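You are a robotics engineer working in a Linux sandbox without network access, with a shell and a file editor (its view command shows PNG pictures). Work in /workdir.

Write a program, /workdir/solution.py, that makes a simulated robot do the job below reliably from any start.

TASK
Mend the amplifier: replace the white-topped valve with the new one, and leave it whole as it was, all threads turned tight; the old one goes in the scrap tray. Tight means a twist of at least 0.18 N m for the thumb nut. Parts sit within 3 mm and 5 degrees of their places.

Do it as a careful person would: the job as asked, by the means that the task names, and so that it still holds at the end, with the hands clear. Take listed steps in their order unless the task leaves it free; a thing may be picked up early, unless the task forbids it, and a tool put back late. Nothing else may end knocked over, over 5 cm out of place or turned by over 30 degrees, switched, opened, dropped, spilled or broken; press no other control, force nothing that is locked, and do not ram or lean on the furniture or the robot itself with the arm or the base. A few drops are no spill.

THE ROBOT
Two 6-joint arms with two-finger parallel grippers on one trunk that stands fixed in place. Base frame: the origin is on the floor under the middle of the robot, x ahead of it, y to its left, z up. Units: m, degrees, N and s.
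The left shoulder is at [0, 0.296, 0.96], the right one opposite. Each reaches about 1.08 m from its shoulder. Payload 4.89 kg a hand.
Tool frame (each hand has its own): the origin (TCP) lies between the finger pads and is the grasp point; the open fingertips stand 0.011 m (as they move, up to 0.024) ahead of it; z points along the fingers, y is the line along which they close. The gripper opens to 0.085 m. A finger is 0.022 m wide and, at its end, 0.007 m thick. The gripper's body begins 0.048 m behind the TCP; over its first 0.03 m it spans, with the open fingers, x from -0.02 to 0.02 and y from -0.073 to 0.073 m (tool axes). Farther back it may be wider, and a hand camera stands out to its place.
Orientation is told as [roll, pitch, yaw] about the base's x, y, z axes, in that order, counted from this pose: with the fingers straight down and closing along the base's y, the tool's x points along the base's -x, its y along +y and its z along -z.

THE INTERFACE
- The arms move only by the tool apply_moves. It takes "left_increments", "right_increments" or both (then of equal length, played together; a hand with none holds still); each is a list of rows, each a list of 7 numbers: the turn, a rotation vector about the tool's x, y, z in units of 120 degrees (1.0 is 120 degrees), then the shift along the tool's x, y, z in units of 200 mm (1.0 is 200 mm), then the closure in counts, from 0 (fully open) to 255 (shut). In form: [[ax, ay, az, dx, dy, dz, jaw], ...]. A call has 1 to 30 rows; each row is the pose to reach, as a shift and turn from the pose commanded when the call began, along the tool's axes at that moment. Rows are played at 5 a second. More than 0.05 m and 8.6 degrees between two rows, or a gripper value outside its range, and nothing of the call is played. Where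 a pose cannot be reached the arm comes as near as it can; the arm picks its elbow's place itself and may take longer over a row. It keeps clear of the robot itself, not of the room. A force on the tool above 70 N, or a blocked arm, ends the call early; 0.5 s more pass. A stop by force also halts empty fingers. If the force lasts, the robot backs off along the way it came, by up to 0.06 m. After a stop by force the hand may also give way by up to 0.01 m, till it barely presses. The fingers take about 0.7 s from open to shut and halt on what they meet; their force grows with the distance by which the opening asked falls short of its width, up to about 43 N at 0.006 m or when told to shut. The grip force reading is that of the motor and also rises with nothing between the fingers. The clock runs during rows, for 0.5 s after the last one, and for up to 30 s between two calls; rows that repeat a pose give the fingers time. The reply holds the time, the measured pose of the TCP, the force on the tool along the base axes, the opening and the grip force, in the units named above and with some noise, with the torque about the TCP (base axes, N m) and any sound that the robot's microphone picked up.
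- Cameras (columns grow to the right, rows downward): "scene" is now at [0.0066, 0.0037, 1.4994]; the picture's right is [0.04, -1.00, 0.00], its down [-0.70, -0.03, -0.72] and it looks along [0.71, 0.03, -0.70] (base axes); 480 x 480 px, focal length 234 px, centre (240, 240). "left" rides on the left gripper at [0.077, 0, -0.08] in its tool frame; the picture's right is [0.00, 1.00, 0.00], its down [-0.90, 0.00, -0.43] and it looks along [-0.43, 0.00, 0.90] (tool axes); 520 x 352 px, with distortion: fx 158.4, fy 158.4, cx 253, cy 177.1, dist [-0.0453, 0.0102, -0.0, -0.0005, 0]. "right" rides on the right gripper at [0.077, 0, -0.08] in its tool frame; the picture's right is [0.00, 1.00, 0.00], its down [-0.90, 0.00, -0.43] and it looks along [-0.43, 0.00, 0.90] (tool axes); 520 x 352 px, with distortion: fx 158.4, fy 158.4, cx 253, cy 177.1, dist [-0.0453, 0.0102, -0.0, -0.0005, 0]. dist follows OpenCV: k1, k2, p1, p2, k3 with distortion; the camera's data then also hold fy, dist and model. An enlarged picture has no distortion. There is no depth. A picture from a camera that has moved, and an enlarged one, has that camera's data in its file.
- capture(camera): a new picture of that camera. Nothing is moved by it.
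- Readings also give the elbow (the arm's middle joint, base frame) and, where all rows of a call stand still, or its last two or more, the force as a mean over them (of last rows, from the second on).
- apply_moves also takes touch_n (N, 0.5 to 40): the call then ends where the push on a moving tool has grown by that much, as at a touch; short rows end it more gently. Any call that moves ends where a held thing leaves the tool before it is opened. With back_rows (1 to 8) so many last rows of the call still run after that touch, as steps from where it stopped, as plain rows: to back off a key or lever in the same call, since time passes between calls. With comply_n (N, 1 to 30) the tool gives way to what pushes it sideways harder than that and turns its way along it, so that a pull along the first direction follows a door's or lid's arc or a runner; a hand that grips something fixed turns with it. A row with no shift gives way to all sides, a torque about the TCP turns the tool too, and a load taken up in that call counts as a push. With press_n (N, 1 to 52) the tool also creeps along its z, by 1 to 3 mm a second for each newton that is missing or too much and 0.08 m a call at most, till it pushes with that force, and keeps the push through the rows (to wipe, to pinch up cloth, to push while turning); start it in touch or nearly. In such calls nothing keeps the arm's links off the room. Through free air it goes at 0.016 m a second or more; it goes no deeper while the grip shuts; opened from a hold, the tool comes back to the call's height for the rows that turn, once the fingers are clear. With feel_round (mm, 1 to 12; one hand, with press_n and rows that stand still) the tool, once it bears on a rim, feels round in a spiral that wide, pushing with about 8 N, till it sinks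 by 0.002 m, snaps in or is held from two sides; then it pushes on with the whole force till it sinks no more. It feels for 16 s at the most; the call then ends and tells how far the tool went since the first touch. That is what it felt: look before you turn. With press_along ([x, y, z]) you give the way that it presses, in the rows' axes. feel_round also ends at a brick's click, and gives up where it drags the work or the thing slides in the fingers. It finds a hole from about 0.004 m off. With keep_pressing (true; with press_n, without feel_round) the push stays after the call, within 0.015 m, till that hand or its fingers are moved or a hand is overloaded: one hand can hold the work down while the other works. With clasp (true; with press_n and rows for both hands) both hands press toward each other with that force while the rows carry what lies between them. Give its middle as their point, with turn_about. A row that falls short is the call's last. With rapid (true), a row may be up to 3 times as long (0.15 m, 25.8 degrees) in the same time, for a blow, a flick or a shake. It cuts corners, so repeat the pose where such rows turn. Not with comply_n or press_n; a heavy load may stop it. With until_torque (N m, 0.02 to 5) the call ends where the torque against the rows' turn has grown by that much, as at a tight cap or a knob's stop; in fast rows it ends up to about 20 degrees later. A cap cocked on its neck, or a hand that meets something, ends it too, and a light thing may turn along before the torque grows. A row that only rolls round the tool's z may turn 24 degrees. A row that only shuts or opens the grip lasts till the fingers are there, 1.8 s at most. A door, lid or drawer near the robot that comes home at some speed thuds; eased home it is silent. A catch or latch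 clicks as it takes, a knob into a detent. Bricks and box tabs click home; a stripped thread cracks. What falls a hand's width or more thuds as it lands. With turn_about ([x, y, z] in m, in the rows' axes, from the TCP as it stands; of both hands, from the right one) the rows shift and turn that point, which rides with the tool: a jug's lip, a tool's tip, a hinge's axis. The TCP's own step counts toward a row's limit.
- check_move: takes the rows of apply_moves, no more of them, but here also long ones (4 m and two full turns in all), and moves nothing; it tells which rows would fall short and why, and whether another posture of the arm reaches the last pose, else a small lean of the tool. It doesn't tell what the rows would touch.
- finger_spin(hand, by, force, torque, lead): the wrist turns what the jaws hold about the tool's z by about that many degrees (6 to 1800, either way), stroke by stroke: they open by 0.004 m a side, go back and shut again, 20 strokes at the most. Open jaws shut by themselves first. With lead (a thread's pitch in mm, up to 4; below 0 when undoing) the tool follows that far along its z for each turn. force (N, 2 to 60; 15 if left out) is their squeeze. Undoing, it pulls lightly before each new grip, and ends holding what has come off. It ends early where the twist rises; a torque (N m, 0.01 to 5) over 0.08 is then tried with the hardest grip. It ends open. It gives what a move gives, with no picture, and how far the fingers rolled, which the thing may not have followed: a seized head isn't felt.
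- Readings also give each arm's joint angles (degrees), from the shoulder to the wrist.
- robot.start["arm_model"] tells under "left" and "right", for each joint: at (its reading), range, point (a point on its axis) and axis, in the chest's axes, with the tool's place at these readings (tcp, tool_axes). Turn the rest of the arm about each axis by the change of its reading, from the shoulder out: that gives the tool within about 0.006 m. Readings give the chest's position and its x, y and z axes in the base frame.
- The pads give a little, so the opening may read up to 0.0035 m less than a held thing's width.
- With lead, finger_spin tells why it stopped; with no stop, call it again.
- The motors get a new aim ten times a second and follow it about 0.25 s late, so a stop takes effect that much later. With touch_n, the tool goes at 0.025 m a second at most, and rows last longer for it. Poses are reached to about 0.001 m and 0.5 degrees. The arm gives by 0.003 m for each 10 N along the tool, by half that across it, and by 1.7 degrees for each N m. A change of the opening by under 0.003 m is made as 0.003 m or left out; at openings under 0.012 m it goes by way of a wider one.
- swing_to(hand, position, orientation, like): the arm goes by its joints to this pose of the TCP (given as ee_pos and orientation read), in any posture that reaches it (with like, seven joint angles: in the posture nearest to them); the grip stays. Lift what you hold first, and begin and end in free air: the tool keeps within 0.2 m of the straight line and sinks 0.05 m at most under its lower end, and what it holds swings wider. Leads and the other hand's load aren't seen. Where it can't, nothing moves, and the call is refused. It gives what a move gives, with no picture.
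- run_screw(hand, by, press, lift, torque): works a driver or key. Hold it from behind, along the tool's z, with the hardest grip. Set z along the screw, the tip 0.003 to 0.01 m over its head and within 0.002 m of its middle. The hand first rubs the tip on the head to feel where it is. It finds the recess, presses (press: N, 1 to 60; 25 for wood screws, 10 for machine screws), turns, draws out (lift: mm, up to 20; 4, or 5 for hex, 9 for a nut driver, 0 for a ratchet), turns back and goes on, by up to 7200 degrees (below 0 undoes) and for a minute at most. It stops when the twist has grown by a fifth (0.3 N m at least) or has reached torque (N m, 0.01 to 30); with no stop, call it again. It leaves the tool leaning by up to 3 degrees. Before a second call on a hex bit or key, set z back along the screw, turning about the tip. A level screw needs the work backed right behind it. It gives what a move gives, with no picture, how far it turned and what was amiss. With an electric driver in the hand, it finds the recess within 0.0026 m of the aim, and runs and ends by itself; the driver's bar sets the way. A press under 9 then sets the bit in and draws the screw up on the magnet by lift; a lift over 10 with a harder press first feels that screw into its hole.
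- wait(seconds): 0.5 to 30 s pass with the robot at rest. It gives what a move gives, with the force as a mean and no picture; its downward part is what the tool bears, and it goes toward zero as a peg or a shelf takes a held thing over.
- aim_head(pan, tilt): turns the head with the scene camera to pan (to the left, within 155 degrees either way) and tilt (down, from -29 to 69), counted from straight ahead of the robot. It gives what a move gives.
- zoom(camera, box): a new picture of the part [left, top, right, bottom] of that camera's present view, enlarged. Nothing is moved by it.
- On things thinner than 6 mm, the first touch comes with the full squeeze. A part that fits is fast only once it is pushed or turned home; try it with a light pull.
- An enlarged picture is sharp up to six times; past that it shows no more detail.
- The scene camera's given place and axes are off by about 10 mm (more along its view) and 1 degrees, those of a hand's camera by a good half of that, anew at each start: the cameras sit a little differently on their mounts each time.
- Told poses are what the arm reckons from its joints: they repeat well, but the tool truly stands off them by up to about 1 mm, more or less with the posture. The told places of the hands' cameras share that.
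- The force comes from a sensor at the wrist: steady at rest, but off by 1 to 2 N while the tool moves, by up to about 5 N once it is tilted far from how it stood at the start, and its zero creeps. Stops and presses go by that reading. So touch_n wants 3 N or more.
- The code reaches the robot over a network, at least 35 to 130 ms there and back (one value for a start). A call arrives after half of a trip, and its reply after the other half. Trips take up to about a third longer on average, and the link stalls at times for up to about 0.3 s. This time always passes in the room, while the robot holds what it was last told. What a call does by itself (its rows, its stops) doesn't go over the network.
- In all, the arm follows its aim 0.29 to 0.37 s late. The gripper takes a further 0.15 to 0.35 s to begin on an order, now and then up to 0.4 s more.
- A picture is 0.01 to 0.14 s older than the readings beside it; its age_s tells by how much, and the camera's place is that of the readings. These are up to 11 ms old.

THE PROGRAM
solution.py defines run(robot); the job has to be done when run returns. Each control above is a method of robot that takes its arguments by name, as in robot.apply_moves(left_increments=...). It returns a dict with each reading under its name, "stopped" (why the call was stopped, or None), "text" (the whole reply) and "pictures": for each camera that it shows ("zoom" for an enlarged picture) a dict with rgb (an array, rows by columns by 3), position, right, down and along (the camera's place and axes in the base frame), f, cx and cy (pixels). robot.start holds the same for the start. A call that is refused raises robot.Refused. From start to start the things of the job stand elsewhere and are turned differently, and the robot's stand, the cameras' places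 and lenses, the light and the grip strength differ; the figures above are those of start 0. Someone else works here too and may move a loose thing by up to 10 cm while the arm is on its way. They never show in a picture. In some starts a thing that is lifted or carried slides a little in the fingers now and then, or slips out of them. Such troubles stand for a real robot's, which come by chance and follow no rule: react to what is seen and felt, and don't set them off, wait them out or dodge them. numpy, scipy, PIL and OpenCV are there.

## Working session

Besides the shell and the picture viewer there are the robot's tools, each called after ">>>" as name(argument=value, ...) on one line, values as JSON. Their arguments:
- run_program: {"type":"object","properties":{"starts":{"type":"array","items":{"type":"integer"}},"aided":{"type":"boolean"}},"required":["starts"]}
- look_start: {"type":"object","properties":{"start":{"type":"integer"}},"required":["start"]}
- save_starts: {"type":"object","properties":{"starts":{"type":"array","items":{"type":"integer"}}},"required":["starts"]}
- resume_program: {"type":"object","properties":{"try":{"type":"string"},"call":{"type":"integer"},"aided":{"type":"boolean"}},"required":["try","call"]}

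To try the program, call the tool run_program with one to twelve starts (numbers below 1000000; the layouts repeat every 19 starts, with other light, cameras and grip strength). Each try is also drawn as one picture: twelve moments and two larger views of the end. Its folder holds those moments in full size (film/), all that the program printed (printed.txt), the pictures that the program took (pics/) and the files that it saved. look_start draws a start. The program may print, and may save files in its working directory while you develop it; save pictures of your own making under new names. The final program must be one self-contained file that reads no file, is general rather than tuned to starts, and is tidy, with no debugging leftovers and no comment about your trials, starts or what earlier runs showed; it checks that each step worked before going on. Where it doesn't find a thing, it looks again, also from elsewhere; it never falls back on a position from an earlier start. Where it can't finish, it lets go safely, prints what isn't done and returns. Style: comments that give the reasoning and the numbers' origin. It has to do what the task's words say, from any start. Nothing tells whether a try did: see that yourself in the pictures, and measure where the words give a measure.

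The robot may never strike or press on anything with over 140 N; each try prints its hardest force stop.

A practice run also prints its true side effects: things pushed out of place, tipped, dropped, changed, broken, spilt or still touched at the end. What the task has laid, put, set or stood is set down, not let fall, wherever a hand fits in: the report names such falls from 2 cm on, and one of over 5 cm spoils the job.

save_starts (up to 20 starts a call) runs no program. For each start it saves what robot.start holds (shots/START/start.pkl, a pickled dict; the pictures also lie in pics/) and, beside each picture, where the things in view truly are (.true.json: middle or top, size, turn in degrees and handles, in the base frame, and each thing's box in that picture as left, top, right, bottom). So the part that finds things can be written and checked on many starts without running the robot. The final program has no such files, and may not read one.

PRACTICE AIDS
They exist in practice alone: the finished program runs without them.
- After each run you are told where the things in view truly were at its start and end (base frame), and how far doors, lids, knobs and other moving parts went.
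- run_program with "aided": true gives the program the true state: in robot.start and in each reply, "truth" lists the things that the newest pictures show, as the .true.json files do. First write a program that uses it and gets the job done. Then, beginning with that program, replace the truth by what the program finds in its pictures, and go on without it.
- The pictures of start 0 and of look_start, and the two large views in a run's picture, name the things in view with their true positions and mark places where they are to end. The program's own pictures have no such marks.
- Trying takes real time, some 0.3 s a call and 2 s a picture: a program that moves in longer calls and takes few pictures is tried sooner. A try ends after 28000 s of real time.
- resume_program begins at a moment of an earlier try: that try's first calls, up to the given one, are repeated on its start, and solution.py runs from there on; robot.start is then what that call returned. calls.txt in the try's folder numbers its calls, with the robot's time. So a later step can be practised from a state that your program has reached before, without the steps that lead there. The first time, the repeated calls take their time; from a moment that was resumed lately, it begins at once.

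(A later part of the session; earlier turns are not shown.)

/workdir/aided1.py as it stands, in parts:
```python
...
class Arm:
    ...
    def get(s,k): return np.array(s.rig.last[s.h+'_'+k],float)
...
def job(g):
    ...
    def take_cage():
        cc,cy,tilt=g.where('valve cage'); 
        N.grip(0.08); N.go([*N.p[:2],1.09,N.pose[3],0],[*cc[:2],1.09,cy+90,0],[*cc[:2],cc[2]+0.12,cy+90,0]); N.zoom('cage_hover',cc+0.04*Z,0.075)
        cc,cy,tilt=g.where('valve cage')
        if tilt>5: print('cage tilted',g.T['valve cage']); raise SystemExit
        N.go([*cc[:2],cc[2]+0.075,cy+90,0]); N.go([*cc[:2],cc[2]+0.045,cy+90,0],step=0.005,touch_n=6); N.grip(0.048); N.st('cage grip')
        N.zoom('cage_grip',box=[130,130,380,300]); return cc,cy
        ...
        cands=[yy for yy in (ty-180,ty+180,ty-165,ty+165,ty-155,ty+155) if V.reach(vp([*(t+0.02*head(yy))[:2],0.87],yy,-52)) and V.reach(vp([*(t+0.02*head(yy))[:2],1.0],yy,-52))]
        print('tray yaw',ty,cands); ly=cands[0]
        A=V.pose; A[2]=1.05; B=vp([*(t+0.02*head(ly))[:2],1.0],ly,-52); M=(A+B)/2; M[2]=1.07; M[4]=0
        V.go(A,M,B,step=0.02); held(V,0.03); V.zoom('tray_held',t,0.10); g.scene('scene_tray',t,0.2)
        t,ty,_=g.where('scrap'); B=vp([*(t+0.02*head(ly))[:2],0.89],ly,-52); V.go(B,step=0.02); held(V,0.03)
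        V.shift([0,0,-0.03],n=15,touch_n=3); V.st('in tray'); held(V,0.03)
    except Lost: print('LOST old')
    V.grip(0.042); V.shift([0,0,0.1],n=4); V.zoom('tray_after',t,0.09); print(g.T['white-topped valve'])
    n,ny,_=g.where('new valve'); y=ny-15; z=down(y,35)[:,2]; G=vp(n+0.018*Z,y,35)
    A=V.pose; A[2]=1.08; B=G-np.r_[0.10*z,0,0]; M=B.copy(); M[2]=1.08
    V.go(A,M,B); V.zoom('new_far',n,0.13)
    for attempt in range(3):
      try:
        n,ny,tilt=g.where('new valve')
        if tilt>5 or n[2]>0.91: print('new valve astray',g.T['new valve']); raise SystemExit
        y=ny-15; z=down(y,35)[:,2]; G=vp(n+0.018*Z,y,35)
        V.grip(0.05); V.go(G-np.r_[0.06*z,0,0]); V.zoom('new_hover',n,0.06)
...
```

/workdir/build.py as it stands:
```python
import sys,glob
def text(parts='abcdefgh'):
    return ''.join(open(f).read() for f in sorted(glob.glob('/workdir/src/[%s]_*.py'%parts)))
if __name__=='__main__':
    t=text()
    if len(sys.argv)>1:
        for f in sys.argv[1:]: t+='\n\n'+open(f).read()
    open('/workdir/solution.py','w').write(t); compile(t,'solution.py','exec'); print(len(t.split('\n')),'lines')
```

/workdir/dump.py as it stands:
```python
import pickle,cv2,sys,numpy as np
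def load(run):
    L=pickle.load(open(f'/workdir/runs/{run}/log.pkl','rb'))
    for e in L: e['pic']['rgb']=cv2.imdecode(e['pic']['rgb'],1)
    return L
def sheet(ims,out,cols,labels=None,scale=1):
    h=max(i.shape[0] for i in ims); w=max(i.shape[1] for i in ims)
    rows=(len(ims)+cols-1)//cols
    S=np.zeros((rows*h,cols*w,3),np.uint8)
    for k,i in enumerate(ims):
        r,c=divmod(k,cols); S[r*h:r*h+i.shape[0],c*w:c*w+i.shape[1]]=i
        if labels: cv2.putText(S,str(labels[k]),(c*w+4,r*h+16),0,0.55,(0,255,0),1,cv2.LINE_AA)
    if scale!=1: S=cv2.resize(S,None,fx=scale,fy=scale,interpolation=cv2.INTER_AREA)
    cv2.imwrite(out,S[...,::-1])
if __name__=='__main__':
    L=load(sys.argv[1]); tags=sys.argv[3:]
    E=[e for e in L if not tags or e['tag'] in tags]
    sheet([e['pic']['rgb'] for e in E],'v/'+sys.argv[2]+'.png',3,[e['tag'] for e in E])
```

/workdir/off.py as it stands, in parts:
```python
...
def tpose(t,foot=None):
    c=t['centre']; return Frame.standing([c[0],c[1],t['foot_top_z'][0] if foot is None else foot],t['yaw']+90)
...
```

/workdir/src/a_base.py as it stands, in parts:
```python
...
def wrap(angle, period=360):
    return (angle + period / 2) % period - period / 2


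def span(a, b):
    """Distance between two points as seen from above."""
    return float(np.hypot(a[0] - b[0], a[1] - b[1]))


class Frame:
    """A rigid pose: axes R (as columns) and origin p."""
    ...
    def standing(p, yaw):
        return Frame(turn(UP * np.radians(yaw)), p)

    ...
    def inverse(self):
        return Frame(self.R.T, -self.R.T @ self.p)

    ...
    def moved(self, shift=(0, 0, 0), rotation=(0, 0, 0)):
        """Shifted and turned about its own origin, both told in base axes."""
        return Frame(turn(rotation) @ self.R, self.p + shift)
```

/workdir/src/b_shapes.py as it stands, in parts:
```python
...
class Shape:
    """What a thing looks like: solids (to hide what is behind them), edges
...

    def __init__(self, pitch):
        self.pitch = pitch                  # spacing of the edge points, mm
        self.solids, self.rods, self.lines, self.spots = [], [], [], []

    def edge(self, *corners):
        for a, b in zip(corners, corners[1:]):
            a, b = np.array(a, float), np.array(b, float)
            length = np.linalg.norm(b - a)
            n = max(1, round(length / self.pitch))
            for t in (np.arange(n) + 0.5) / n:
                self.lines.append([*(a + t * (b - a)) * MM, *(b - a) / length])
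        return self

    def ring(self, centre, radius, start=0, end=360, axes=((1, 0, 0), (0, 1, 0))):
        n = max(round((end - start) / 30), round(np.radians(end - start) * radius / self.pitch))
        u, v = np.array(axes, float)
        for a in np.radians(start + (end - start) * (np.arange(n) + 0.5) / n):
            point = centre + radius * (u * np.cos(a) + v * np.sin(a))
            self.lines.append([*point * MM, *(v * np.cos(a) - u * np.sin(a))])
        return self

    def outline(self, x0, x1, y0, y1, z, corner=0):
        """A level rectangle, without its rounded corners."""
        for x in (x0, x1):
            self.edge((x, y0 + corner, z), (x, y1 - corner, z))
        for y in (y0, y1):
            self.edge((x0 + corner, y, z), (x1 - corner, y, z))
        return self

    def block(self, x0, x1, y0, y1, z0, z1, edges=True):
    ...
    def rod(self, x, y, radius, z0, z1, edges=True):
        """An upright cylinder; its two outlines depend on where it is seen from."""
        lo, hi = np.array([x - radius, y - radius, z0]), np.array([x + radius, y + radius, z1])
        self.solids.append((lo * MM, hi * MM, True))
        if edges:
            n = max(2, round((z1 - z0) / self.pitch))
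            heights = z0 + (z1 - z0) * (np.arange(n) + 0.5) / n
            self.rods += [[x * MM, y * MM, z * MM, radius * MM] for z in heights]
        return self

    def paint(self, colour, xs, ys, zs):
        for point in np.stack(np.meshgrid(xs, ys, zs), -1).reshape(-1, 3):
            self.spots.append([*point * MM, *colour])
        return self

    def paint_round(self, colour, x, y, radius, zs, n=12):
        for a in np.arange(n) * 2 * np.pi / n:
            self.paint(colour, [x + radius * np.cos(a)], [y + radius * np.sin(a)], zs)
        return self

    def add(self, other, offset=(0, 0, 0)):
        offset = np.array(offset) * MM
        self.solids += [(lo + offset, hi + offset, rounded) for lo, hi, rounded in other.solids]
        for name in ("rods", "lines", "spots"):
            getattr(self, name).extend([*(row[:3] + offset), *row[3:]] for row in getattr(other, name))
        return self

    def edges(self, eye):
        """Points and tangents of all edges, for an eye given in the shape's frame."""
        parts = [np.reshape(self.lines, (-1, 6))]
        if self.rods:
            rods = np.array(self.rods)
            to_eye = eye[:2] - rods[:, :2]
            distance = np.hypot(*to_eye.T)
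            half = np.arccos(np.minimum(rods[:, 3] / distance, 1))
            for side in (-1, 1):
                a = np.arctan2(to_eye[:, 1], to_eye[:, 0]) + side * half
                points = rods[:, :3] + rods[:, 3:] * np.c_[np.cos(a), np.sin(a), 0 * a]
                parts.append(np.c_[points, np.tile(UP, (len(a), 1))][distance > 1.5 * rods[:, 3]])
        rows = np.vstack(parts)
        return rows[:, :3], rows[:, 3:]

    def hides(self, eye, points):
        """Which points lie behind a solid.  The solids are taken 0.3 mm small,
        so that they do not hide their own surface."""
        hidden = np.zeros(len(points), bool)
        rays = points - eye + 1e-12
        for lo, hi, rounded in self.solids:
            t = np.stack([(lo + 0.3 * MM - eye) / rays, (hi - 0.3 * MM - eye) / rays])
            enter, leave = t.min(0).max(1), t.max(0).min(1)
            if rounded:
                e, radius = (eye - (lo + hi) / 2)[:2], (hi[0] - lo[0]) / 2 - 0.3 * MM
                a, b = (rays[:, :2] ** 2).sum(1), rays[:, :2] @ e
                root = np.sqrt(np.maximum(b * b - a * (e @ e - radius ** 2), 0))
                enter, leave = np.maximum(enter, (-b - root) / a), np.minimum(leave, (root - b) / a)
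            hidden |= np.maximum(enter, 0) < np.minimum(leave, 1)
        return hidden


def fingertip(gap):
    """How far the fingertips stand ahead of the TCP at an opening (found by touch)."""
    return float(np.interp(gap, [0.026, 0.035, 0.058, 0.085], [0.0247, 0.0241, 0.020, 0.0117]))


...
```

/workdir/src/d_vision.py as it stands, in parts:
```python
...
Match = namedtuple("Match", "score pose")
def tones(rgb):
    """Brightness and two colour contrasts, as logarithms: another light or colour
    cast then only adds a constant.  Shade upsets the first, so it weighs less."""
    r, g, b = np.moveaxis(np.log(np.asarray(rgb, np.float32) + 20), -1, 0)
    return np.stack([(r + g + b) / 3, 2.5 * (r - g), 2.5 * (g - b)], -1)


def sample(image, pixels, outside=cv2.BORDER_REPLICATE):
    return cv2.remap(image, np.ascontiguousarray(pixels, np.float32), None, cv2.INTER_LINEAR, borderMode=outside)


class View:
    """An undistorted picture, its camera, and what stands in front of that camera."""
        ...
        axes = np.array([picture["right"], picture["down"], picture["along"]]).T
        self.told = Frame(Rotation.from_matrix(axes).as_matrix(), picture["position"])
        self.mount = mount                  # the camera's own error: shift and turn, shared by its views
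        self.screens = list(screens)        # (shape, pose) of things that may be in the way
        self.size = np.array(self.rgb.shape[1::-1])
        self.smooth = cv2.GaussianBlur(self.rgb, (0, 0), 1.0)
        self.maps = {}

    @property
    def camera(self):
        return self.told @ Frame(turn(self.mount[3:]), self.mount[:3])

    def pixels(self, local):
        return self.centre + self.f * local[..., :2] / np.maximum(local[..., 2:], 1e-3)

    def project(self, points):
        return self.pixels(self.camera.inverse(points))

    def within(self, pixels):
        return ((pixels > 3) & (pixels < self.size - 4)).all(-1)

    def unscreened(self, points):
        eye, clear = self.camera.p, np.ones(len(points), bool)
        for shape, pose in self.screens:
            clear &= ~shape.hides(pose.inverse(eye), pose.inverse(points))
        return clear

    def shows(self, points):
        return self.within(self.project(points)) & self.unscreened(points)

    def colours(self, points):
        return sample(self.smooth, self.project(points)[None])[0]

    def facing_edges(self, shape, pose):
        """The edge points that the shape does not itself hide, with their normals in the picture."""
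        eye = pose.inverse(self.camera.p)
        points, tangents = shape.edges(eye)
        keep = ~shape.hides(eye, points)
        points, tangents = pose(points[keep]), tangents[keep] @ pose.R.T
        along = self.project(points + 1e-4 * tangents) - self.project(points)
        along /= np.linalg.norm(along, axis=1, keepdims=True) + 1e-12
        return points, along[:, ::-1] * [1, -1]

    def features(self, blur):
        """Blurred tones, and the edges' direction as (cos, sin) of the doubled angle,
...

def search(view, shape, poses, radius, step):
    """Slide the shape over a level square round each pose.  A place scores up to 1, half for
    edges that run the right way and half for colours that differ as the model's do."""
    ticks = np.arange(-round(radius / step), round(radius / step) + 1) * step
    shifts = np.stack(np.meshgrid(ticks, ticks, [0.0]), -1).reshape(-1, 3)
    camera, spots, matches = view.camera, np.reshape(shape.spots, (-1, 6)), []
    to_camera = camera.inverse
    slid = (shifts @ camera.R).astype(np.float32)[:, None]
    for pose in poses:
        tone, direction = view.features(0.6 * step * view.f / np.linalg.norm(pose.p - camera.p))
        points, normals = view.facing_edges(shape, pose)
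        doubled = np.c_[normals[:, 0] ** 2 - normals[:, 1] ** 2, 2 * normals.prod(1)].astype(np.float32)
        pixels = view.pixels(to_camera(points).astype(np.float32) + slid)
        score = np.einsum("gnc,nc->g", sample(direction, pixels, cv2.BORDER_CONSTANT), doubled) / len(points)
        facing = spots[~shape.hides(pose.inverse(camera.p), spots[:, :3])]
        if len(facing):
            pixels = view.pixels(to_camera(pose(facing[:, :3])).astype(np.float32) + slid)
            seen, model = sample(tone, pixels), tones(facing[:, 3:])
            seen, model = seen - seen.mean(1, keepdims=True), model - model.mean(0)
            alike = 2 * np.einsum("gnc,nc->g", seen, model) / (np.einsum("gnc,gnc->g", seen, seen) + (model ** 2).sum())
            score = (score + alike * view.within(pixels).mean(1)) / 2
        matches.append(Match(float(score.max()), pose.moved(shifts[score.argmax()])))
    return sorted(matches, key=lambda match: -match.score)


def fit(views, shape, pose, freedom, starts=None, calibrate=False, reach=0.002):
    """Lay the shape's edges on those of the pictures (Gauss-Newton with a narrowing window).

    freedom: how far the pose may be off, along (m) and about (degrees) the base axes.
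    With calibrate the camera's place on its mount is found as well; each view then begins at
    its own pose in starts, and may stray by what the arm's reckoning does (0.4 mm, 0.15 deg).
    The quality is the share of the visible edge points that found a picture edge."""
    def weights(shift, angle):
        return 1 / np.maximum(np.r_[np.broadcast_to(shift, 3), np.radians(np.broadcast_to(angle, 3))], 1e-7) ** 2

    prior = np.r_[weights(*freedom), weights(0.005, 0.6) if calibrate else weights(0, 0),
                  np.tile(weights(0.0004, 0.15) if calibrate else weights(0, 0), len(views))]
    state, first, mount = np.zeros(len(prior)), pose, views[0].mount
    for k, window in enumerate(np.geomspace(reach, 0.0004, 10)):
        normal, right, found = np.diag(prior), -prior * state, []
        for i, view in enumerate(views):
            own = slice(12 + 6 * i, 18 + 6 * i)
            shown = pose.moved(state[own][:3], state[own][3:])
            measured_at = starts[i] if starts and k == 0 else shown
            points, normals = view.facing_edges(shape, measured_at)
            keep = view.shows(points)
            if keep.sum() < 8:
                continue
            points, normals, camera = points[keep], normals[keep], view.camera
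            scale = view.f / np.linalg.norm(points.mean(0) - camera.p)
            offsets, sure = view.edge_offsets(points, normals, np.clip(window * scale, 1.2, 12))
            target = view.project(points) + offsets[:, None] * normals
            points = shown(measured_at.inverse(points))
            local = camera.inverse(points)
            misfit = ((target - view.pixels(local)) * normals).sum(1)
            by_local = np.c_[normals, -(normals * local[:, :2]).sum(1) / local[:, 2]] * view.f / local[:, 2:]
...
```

View /workdir/v/b.png

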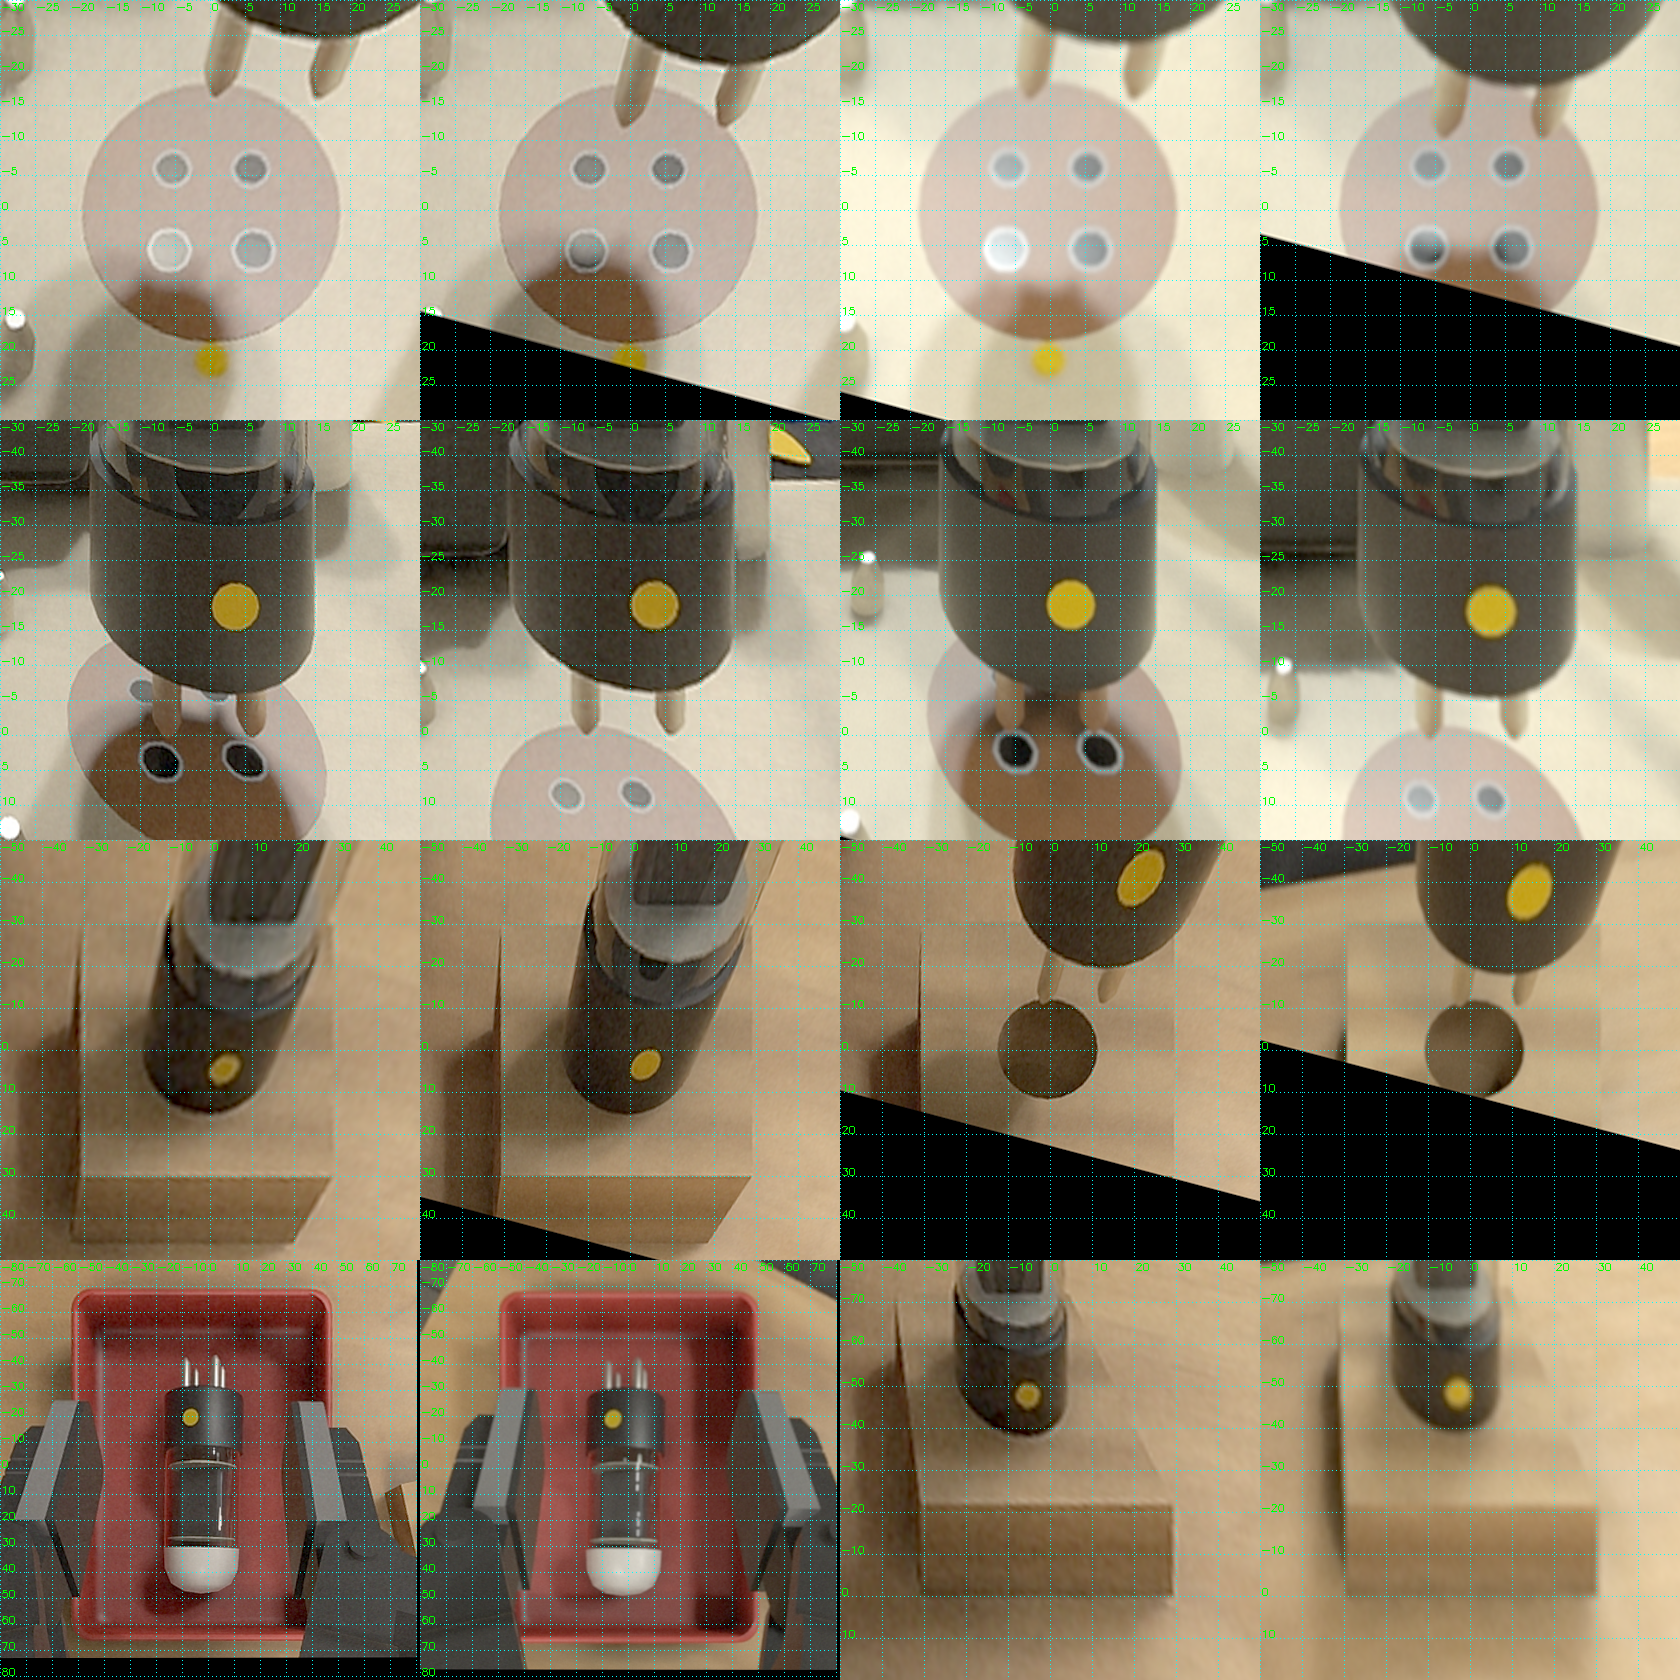

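```bash
cd /workdir; cat > src/c_things.py <<'E'


# ---------------------------------------------------------------- the things
# Sizes were measured on calibrated pictures.  Every shape has its origin in the middle of
# its foot, x away from the person who faces it and z up.  Colours are as a lamp lights them.

WOOD, CREAM, GREY, BLACK = (205, 160, 100), (205, 195, 160), (62, 62, 60), (35, 33, 30)
PANEL, RED, BRASS, KNURL = (90, 38, 22), (140, 32, 30), (225, 180, 60), (150, 100, 15)
YELLOW, WHITE = (190, 150, 20), (190, 180, 165)
FACING_FRONT = ((0, 1, 0), (0, 0, 1))       # the plane of a ring on a front wall

CHASSIS_TOP, POST_TOP = 0.055, 0.152        # over the bench
CAGE_WIDTH, CAGE_HEIGHT = 0.056, 0.086
NUT_WIDTH, NUT_HEIGHT = 0.026, 0.014
GLASS_WIDTH, VALVE_HEIGHT, PIN_LENGTH = 0.030, 0.092, 0.014
SOCKET_Y = 0.043                            # the sockets lie this far left and right of the post
HOLDER_TOP, TRAY_FLOOR = 0.022, 0.004


def nut_shape(ground=None):
    shape = Shape(2, grain=4).rod(0, 0, 13, 0, 14).ring((0, 0, 14), 13).ring((0, 0, 14), 3.2)
    shape.paint_round(BRASS, 0, 0, 8, [14]).paint_round(KNURL, 0, 0, 13, [4, 10])
    return shape.paint_round(ground, 0, 0, 22, [0], 20) if ground else shape


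def cage_shape(ground=None):
    shape = Shape(4, grain=8).block(-28, 28, -78, 78, 0, 86, edges=False).outline(-28, 28, -78, 78, 86, 4)
    for y in (-57, -43, -29, 29, 43, 57):   # the slots in the top
        shape.edge((-14, y - 4, 86), (14, y - 4, 86)).edge((-14, y + 4, 86), (14, y + 4, 86))
        shape.ring((14, y, 86), 4, -60, 60).ring((-14, y, 86), 4, 120, 240)
    for side in (-1, 1):
        shape.edge((28 * side, -76, 0), (28 * side, 76, 0)).edge((-26, 78 * side, 0), (26, 78 * side, 0))
        shape.edge((28 * side, -78, 2), (28 * side, -78, 84)).edge((28 * side, 78, 2), (28 * side, 78, 84))
        shape.paint(GREY, [23 * side], np.linspace(-70, 70, 8), [86]).paint(GREY, [0], [18 * side, 70 * side], [86])
        shape.paint(BLACK, [28 * side], np.linspace(-70, 70, 8), [4, 74])
        shape.paint(BLACK, [-15, 15], [78 * side], [15, 45, 75])
        if ground:
            shape.paint(ground, [42 * side], np.linspace(-80, 80, 12), [0]).paint(ground, [-25, 0, 25], [92 * side], [0])
    return shape


def valve_base():
    """Base, key dot and the lower mica disc; heights count from the pins' tips."""
    shape = Shape(2, grain=4).rod(0, 0, 16, 14.5, 36).ring((0, 0, 14.5), 16).ring((0, 0, 36), 16)
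    shape.ring((-16.3, 0, 26), 3, axes=FACING_FRONT).paint(YELLOW, [-16.2], [-1, 1], [25, 27])
    shape.paint_round(BLACK, 0, 0, 16, [18, 33], 16)
    return shape.rod(0, 0, 13, 36, 88, edges=False).ring((0, 0, 41), 13.2)


def valve_shape(cap=BLACK):
    shape = valve_base().rod(0, 0, 15, 74, 82).paint_round(cap, 0, 0, 15, [79], 16)
    for y in (-6, 6):                       # the two fat pins are in front, under the dot
        shape.rod(-5.5, y, 2, 3, 14).ring((-5.5, y, 2), 1.9, 200, 340, FACING_FRONT)
    return shape.paint_round(BLACK, 0, 0, 13, [50, 60])


def holder_shape():
    shape = Shape(4, grain=4).block(-30, 30, -30, 30, 0, 22)
    return shape.paint_round(WOOD, 0, 0, 25, [22], 20).paint_round(WOOD, 0, 0, 50, [0], 12)


def tray_shape():
    shape = Shape(5, grain=10).outline(-67.5, 67.5, -50, 50, 30, 6).outline(-66, 66, -49, 49, 1, 8)
    shape.block(-66, 66, -49, 49, 0, 4, edges=False).paint(RED, np.linspace(-50, 50, 6), [-33, -11, 11, 33], [4])
    for side in (-1, 1):
        shape.block(*sorted((64.5 * side, 67.5 * side)), -50, 50, 0, 30, edges=False)
        shape.block(-67.5, 67.5, *sorted((47 * side, 50 * side)), 0, 30, edges=False)
        shape.paint(RED, np.linspace(-55, 55, 6), [47 * side, 50 * side], [18]).paint(RED, [64.5 * side], [-30, 0, 30], [18])
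        shape.paint(WOOD, np.linspace(-60, 60, 7), [66 * side], [0]).paint(WOOD, [84 * side], [-40, -13, 13, 40], [0])
    return shape


def chassis_shape():
    """The amplifier without valves, cage and nut; its origin lies under the post."""
    shape = Shape(5, grain=10).block(-40, 95, -124, 124, 8, 55, edges=False)
    shape.outline(-39.6, 94.4, -123.8, 123.8, 53.5, 6)
    shape.edge((-40.3, -116, 50.5), (-40.3, 116, 50.5)).edge((-40.3, -116, 12), (-40.3, 116, 12))
    shape.block(62.5, 84, 40, 110, 55, 104.5).block(62.5, 84, -110, -59, 55, 94.5)      # transformers
    shape.rod(73.5, -5, 13, 55, 99.5).ring((73.5, -5, 99.5), 13)                        # capacitor
    shape.rod(0, 0, 4, 55, 140).rod(0, 0, 3, 140, 152, edges=False)                     # post
    for y in (-20, 35):
        shape.block(-54, -40, y - 10, y + 10, 18, 38, edges=False)                      # knobs
    sockets = Shape(2.5)
    for y in (-43, 43):
        sockets.ring((0, y, 55.2), 18.5).ring((-21.2, y, 55), 2.4)
        for side in (-1, 1):
            sockets.ring((-5.5, y + 6 * side, 55.2), 2.7).ring((6, y + 5.6 * side, 55.2), 2.2)
    shape.paint(CREAM, [-25, 0, 25, 48], [-112, -95, 95, 112], [55]).paint(CREAM, [-34], np.linspace(-70, 70, 6), [55])
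    shape.paint(PANEL, [-40], [-110, -60, -45, 5, 60, 75, 110], [20, 33]).paint(GREY, [73], [55, 75, 95], [104.5])
    shape.paint(WOOD, [-75], np.linspace(-110, 110, 8), [0]).paint(WOOD, [-30, 10, 50], [-145, 145], [0])
    return shape.add(sockets)


def amplifier_shape(valves=(-1, 1), cage=False, nut=False):
    shape = chassis_shape()
    for side in valves:
        shape.add(valve_base(), (0, side * SOCKET_Y / MM, (CHASSIS_TOP - PIN_LENGTH) / MM))
    if cage:
        shape.add(cage_shape(), (0, 0, CHASSIS_TOP / MM))
    if nut:
        shape.add(nut_shape(), (0, 0, (CHASSIS_TOP + CAGE_HEIGHT) / MM))
    return shape


def spare_shape():
    """The new valve as it stands in its holder."""
    return holder_shape().add(valve_shape(), (0, 0, (HOLDER_TOP - PIN_LENGTH) / MM))
E
python3 - <<'E'
import re
p='/workdir/src/b_shapes.py'; s=open(p).read()
s=s.replace('''    def __init__(self, pitch):
        self.pitch = pitch                  # spacing of the edge points, mm
''','''    def __init__(self, pitch, grain=4):
        self.pitch = pitch                  # spacing of the edge points, mm
        self.grain = grain * MM             # the coarsest step with which a search still finds it
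''')
s=s.replace('''    def edges(self, eye):''','''    @property
    def bounds(self):
        return np.min([s[0] for s in self.solids], 0), np.max([s[1] for s in self.solids], 0)

    @property
    def middle(self):
        return np.mean(self.bounds, 0)

    @property
    def radius(self):
        return np.linalg.norm(np.subtract(*self.bounds)) / 2

    def distance(self, points):
        """How far the nearest of the points stays from the solids (each taken as a box)."""
        return min(np.linalg.norm(np.maximum(np.maximum(lo - points, points - hi), 0), axis=1).min()
                   for lo, hi, _ in self.solids)

    def edges(self, eye):''')
open(p,'w').write(s)
p='/workdir/src/d_vision.py'; s=open(p).read()
a=s.index('def search('); b=s.index('def fit(')
s=s[:a]+'''def search(view, shape, poses, radius, step):
    """Slide the shape over a level square round each pose.  A place scores up to 1, half for
    edges that run the right way and half for colours that differ as the model's do."""
    ticks = np.arange(-round(radius / step), round(radius / step) + 1) * step
    shifts = np.stack(np.meshgrid(ticks, ticks, [0.0]), -1).reshape(-1, 3)
    camera, spots, matches = view.camera, np.reshape(shape.spots, (-1, 6)), []
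    to_camera = camera.inverse
    slid = (shifts @ camera.R).astype(np.float32)[:, None]
    for pose in poses:
        tone, direction = view.features(0.6 * step * view.f / np.linalg.norm(pose.p - camera.p))
        points, normals = view.facing_edges(shape, pose)
        facing = spots[~shape.hides(pose.inverse(camera.p), spots[:, :3])]
        if radius < 0.02:                   # in a narrow search it is known what stays out of sight
            points, normals = (a[view.shows(points)] for a in (points, normals))
            facing = facing[view.shows(pose(facing[:, :3]))]
        if len(points) < 15 or len(facing) < 5:
            continue
        doubled = np.c_[normals[:, 0] ** 2 - normals[:, 1] ** 2, 2 * normals.prod(1)].astype(np.float32)
        pixels = view.pixels(to_camera(points).astype(np.float32) + slid)
        edges = np.einsum("gnc,nc->g", sample(direction, pixels, cv2.BORDER_CONSTANT), doubled) / len(points)
        pixels = view.pixels(to_camera(pose(facing[:, :3])).astype(np.float32) + slid)
        seen, model = sample(tone, pixels), tones(facing[:, 3:])
        seen, model = seen - seen.mean(1, keepdims=True), model - model.mean(0)
        colours = 2 * np.einsum("gnc,nc->g", seen, model) / (np.einsum("gnc,gnc->g", seen, seen) + (model ** 2).sum() + 1e-6)
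        score = (edges + colours * view.within(pixels).mean(1)) / 2
        matches.append(Match(float(score.max()), pose.moved(shifts[score.argmax()])))
    return sorted(matches, key=lambda match: -match.score)


def locate(view, shape, guess, radius, swing):
    """The best pose within radius (m) and swing (degrees about the upright) of a guess:
    a coarse search, a fine one round its best three places, and then the edge fit."""
    def swung(pose, limit, step):
        n = int(np.ceil(limit / step))
        return [pose.moved(rotation=UP * np.radians(k * limit / max(n, 1))) for k in range(-n, n + 1)]

    step = shape.grain
    angle = np.degrees(1.5 * step / shape.radius)
    tiles = int(np.ceil(radius / 0.11))     # what a thing shows of itself changes little over 0.1 m
    ticks = (np.arange(tiles) - (tiles - 1) / 2) * 2 * radius / tiles
    centres = [guess.moved((x, y, 0)) for x in ticks for y in ticks]
    coarse = search(view, shape, [p for c in centres for p in swung(c, swing, angle)], radius / tiles, step)
    leads = []
    for match in coarse:
        if len(leads) < 3 and all(span(match.pose.p, lead.p) > 3 * step for lead in leads):
            leads.append(match.pose)
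    results = [Match(0.0, guess)]
    for lead in leads:
        for match in search(view, shape, swung(lead, min(swing, angle), angle / 3), step, step / 4)[:1]:
            pose = fit([view], shape, match.pose, ((0.01, 0.01, 0.001), (0, 0, min(swing, 10)))).pose
            results += search(view, shape, [pose], 0, step / 4)
    return max(results, key=lambda match: match.score)


'''+s[b:]
s=s.replace('''            points, normals = (a[view.shows(points)] for a in (points, normals))
''','''            keep = view.shows(points)
            points, normals = points[keep], normals[keep]
''')
s=s.replace('''    def colours(self, points):
        return sample(self.smooth, self.project(points)[None])[0]
''','''    def colours(self, points):
        return sample(self.smooth, self.project(points)[None])[0]
''')
open(p,'w').write(s)
E
cat > /tmp/s.py <<'E'
exec(open('/workdir/off.py').read())
import json,glob
ims=[]
amp=amplifier_shape(cage=True,nut=True)
for k in range(19):
    s=pickle.load(open(f'shots/{k}/start.pkl','rb')); v=View(s['pictures']['scene'],np.zeros(6))
    T={}
    for f in glob.glob(f'shots/{k}/pics/*.true.json'):
        j=json.load(open(f)); 
        for t in (j if isinstance(j,list) else j.get('things',j.get('truth'))): T[t['name']]=t
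    t0=time.time(); m=locate(v,amp,Frame.standing((.6,0,.85),0),0.5,90); A=tpose(T['valve cage'],.85)
    t1=time.time(); tr=locate(v,tray_shape(),m.pose,0.55,90); t=T['scrap']; B=Frame.standing([*t['top'][:2],.85],t['yaw']+90)
    t2=time.time(); sp=locate(v,spare_shape(),m.pose,0.45,45); C=tpose(T['new valve'],.85)
    print(k,*[f'| {a.score:.2f} {span(a.pose.p,b.p)*1000:.0f} {wrap(a.pose.yaw-b.yaw,180):.0f}' for a,b in((m,A),(tr,B),(sp,C))],round(t1-t0,1),round(t2-t1,1),round(time.time()-t2,1))
E
python3 /tmp/s.py
```

```text
Still running in the background as job /tmp/bash_jobs.1000/a525691c6080 (pid 2207).
```

```bash
cat /tmp/bash_jobs.1000/a525691c6080/stdout /tmp/bash_jobs.1000/a525691c6080/stderr; top -bn1 | head -12
```

```text
top - 14:43:43 up  1:19,  0 users,  load average: 1.06, 0.98, 0.56
Tasks: 83 total, 2 running, 81 sleep, 0 d-sleep, 0 stopped, 0 zombie
%Cpu(s): 51.2 us,  2.4 sy,  0.0 ni, 46.3 id,  0.0 wa,  0.0 hi,  0.0 si,  0.0 st 
MiB Mem :   3984.7 total,   3723.5 free,    325.9 used,    117.2 buff/cache     
MiB Swap:      0.0 total,      0.0 free,      0.0 used.   3658.9 avail Mem 

  PID USER      PR  NI    VIRT    RES    SHR S  %CPU  %MEM     TIME+ COMMAND
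 2212 agent     20   0  584420 125588  47064 R 109.2   3.1  10:29.32 python3.13
    1 root      10 -10   65724  13212  10036 S   0.0   0.3   0:18.68 process_a+
    2 root      20   0       0      0      0 S   0.0   0.0   0:00.00 kthreadd
    3 root      20   0       0      0      0 S   0.0   0.0   0:00.00 pool_work+
    4 root       0 -20       0      0      0 I   0.0   0.0   0:00.00 kworker/R+
```

```bash
cd /workdir; kill -- -$(cat /tmp/bash_jobs.1000/a525691c6080/pid); python3 - <<'E'
p='/workdir/src/d_vision.py'; s=open(p).read()
a=s.index('def search('); b=s.index('def locate(')
s=s[:a]+'''def search(view, shape, poses, radius, step):
    """Slide the shape over a level square round each pose.  A place scores up to 1, half for
    edges that run the right way and half for colours that differ as the model's do."""
    ticks = np.arange(-round(radius / step), round(radius / step) + 1) * step
    shifts = np.stack(np.meshgrid(ticks, ticks, [0.0]), -1).reshape(-1, 3)
    camera, spots, matches = view.camera, np.reshape(shape.spots, (-1, 6)), []
    slid = (shifts @ camera.R).astype(np.float32).T[:, :, None]

    def read(image, points, outside):
        x, y, z = camera.inverse(points).astype(np.float32).T[:, None] + slid
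        scale = np.float32(view.f) / np.maximum(z, 1e-3)
        return cv2.remap(image, x * scale + float(view.centre[0]), y * scale + float(view.centre[1]),
                         cv2.INTER_LINEAR, borderMode=outside)

    for pose in poses:
        tone, direction = view.features(0.6 * step * view.f / np.linalg.norm(pose.p - camera.p))
        points, normals = view.facing_edges(shape, pose, most=300 if radius > 0.02 else None)
        facing = spots[~shape.hides(pose.inverse(camera.p), spots[:, :3])]
        if radius <= 0.02:                  # in a narrow search it is known what stays out of sight
            keep = view.shows(points)
            points, normals, facing = points[keep], normals[keep], facing[view.shows(pose(facing[:, :3]))]
        if len(points) < 15 or len(facing) < 5:
            continue
        doubled = np.c_[normals[:, 0] ** 2 - normals[:, 1] ** 2, 2 * normals.prod(1)].astype(np.float32)
        edges = read(direction, points, cv2.BORDER_CONSTANT).reshape(len(shifts), -1) @ doubled.ravel() / len(points)
        seen, model = read(tone, pose(facing[:, :3]), cv2.BORDER_REPLICATE), tones(facing[:, 3:])
        sums, model = np.ones(len(facing), np.float32) @ seen, (model - model.mean(0)).ravel()
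        seen = seen.reshape(len(shifts), -1)
        spread = np.einsum("gn,gn->g", seen, seen) - (sums ** 2).sum(1) / len(facing)
        score = (edges + 2 * seen @ model / (spread + model @ model + 0.01)) / 2
        matches.append(Match(float(score.max()), pose.moved(shifts[score.argmax()])))
    return sorted(matches, key=lambda match: -match.score)


'''+s[b:]
s=s.replace('''    def facing_edges(self, shape, pose):
        """The edge points that the shape does not itself hide, with their normals in the picture."""
        eye = pose.inverse(self.camera.p)
        points, tangents = shape.edges(eye)
''','''    def facing_edges(self, shape, pose, most=None):
        """The edge points that the shape does not itself hide, with their normals in the picture."""
        eye = pose.inverse(self.camera.p)
        points, tangents = shape.edges(eye)
        if most:
            points, tangents = (rows[::1 + len(rows) // most] for rows in (points, tangents))
''')
s=s.replace('''    centres = [guess.moved((x, y, 0)) for x in ticks for y in ticks]
''','''    centres = [guess.moved((x, y, 0)) for x in ticks for y in ticks if np.hypot(x, y) <= radius]
''')
open(p,'w').write(s)
p='/workdir/src/b_shapes.py'; s=open(p).read()
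a=s.index('    def hides('); b=s.index('def fingertip(')
s=s[:a]+'''    def hides(self, eye, points):
        """Which points lie behind a solid.  The solids are taken 0.3 mm small,
        so that they do not hide their own surface."""
        lo, hi, rounded = (np.array(column) for column in zip(*self.solids))
        lo, hi, rays = lo + 0.3 * MM - eye, hi - 0.3 * MM - eye, (points - eye + 1e-12).T
        enter, leave = 0, 1
        for k in range(3):
            a, b = lo[:, k:k + 1] / rays[k], hi[:, k:k + 1] / rays[k]
            enter, leave = np.maximum(enter, np.minimum(a, b)), np.minimum(leave, np.maximum(a, b))
        axis, radius = (lo + hi)[rounded, :2] / 2, (hi - lo)[rounded, :1] / 2
        a, b = rays[0] ** 2 + rays[1] ** 2, axis @ rays[:2]
        root = np.sqrt(np.maximum(b * b - a * ((axis ** 2).sum(1, keepdims=True) - radius ** 2), 0))
        enter[rounded], leave[rounded] = np.maximum(enter[rounded], (b - root) / a), np.minimum(leave[rounded], (b + root) / a)
        return (enter < leave).any(0)


'''+s[b:]
s=s.replace('''        self.solids, self.rods, self.lines, self.spots = [], [], [], []
''','''        self.solids = []                    # (low corner, high corner, is an upright cylinder)
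        self.rods = np.zeros((0, 4))        # points on cylinders' axes, with the radius
        self.lines = np.zeros((0, 6))       # edge points, with the tangent
        self.spots = np.zeros((0, 6))       # surface points, with the colour
''')
s=s.replace('''            for t in (np.arange(n) + 0.5) / n:
                self.lines.append([*(a + t * (b - a)) * MM, *(b - a) / length])
''','''            points = a + (np.arange(n)[:, None] + 0.5) / n * (b - a)
            self.lines = np.r_[self.lines, np.c_[points * MM, np.tile((b - a) / length, (n, 1))]]
''')
s=s.replace('''        for a in np.radians(start + (end - start) * (np.arange(n) + 0.5) / n):
            point = centre + radius * (u * np.cos(a) + v * np.sin(a))
            self.lines.append([*point * MM, *(v * np.cos(a) - u * np.sin(a))])
''','''        a = np.radians(start + (end - start) * (np.arange(n)[:, None] + 0.5) / n)
        points = centre + radius * (u * np.cos(a) + v * np.sin(a))
        self.lines = np.r_[self.lines, np.c_[points * MM, v * np.cos(a) - u * np.sin(a)]]
''')
s=s.replace('''            self.rods += [[x * MM, y * MM, z * MM, radius * MM] for z in heights]
''','''            self.rods = np.r_[self.rods, np.array([[x, y, z, radius] for z in heights]) * MM]
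''')
s=s.replace('''        for point in np.stack(np.meshgrid(xs, ys, zs), -1).reshape(-1, 3):
            self.spots.append([*point * MM, *colour])
''','''        points = np.stack(np.meshgrid(xs, ys, zs), -1).reshape(-1, 3)
        self.spots = np.r_[self.spots, np.c_[points * MM, np.tile(colour, (len(points), 1))]]
''')
s=s.replace('''            getattr(self, name).extend([*(row[:3] + offset), *row[3:]] for row in getattr(other, name))
''','''            rows = getattr(other, name)
            setattr(self, name, np.r_[getattr(self, name), np.c_[rows[:, :3] + offset, rows[:, 3:]]])
''')
a=s.index('        parts = [np.reshape(self.lines'); b=s.index('    def hides(')
s=s[:a]+'''        parts, axis, radius = [self.lines], self.rods[:, :3], self.rods[:, 3:]
        dx, dy = (eye - axis).T[:2]
        half = np.arccos(np.minimum(radius[:, 0] / np.hypot(dx, dy), 1))
        for a in (np.arctan2(dy, dx) - half, np.arctan2(dy, dx) + half):
            points = axis + radius * np.c_[np.cos(a), np.sin(a), 0 * a]
            parts.append(np.c_[points, np.tile(UP, (len(a), 1))][half > 0.8])    # none when seen end on
        rows = np.vstack(parts)
        return rows[:, :3], rows[:, 3:]

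'''+s[b:]
open(p,'w').write(s)
p='/workdir/src/d_vision.py'; s=open(p).read()
s=s.replace("camera, spots, matches = view.camera, np.reshape(shape.spots, (-1, 6)), []","camera, spots, matches = view.camera, shape.spots, []")
open(p,'w').write(s)
E
sed -i 's/range(19)/range(int(sys.argv[1]),19,2)/' /tmp/s.py; export OMP_NUM_THREADS=1; (timeout 400 python3 -u /tmp/s.py 0 > /tmp/o0 2>&1 &  timeout 400 python3 -u /tmp/s.py 1 > /tmp/o1 2>&1; wait); cat /tmp/o0 /tmp/o1
```

```text
0 | 0.58 14 1 | 0.82 23 1 | 0.34 18 4 2.3 0.8 3.9
2 | 0.44 16 1 | 0.82 18 2 | 0.36 18 2 2.7 0.9 4.3
4 | 0.47 27 -1 | 0.86 29 -0 | 0.28 161 -8 2.4 0.8 3.1
6 | 0.51 12 -0 | 0.84 13 -2 | 0.35 11 -1 2.3 0.9 3.4
8 | 0.50 21 0 | 0.66 25 7 | 0.33 18 2 2.3 0.8 3.4
10 | 0.46 9 -1 | 0.67 9 5 | 0.35 11 -1 2.2 0.8 3.2
12 | 0.53 9 -0 | 0.86 8 0 | 0.40 8 4 1.9 0.8 3.1
14 | 0.40 23 0 | 0.82 35 -1 | 0.31 27 89 1.8 0.8 3.0
16 | 0.49 24 0 | 0.85 22 4 | 0.32 23 2 1.8 0.7 2.7
18 | 0.47 13 0 | 0.83 9 1 | 0.31 11 -1 1.8 0.7 2.7
1 | 0.42 9 0 | 0.85 6 2 | 0.35 6 1 1.9 0.7 3.1
3 | 0.45 24 2 | 0.83 25 0 | 0.35 24 0 2.0 0.8 3.3
5 | 0.51 20 -3 | 0.84 17 -1 | 0.34 12 7 2.2 0.7 3.3
7 | 0.49 20 1 | 0.83 29 1 | 0.35 27 -1 2.0 0.8 3.2
9 | 0.47 8 1 | 0.85 6 2 | 0.38 6 3 2.1 0.9 3.4
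11 | 0.54 23 0 | 0.82 21 1 | 0.40 23 -88 2.1 0.9 3.8
13 | 0.45 9 -0 | 0.86 16 -0 | 0.38 13 2 2.0 0.8 3.2
15 | 0.41 23 0 | 0.83 22 1 | 0.30 21 -4 2.0 0.7 3.0
17 | 0.51 10 0 | 0.84 8 1 | 0.37 8 3 2.0 0.8 2.9
```

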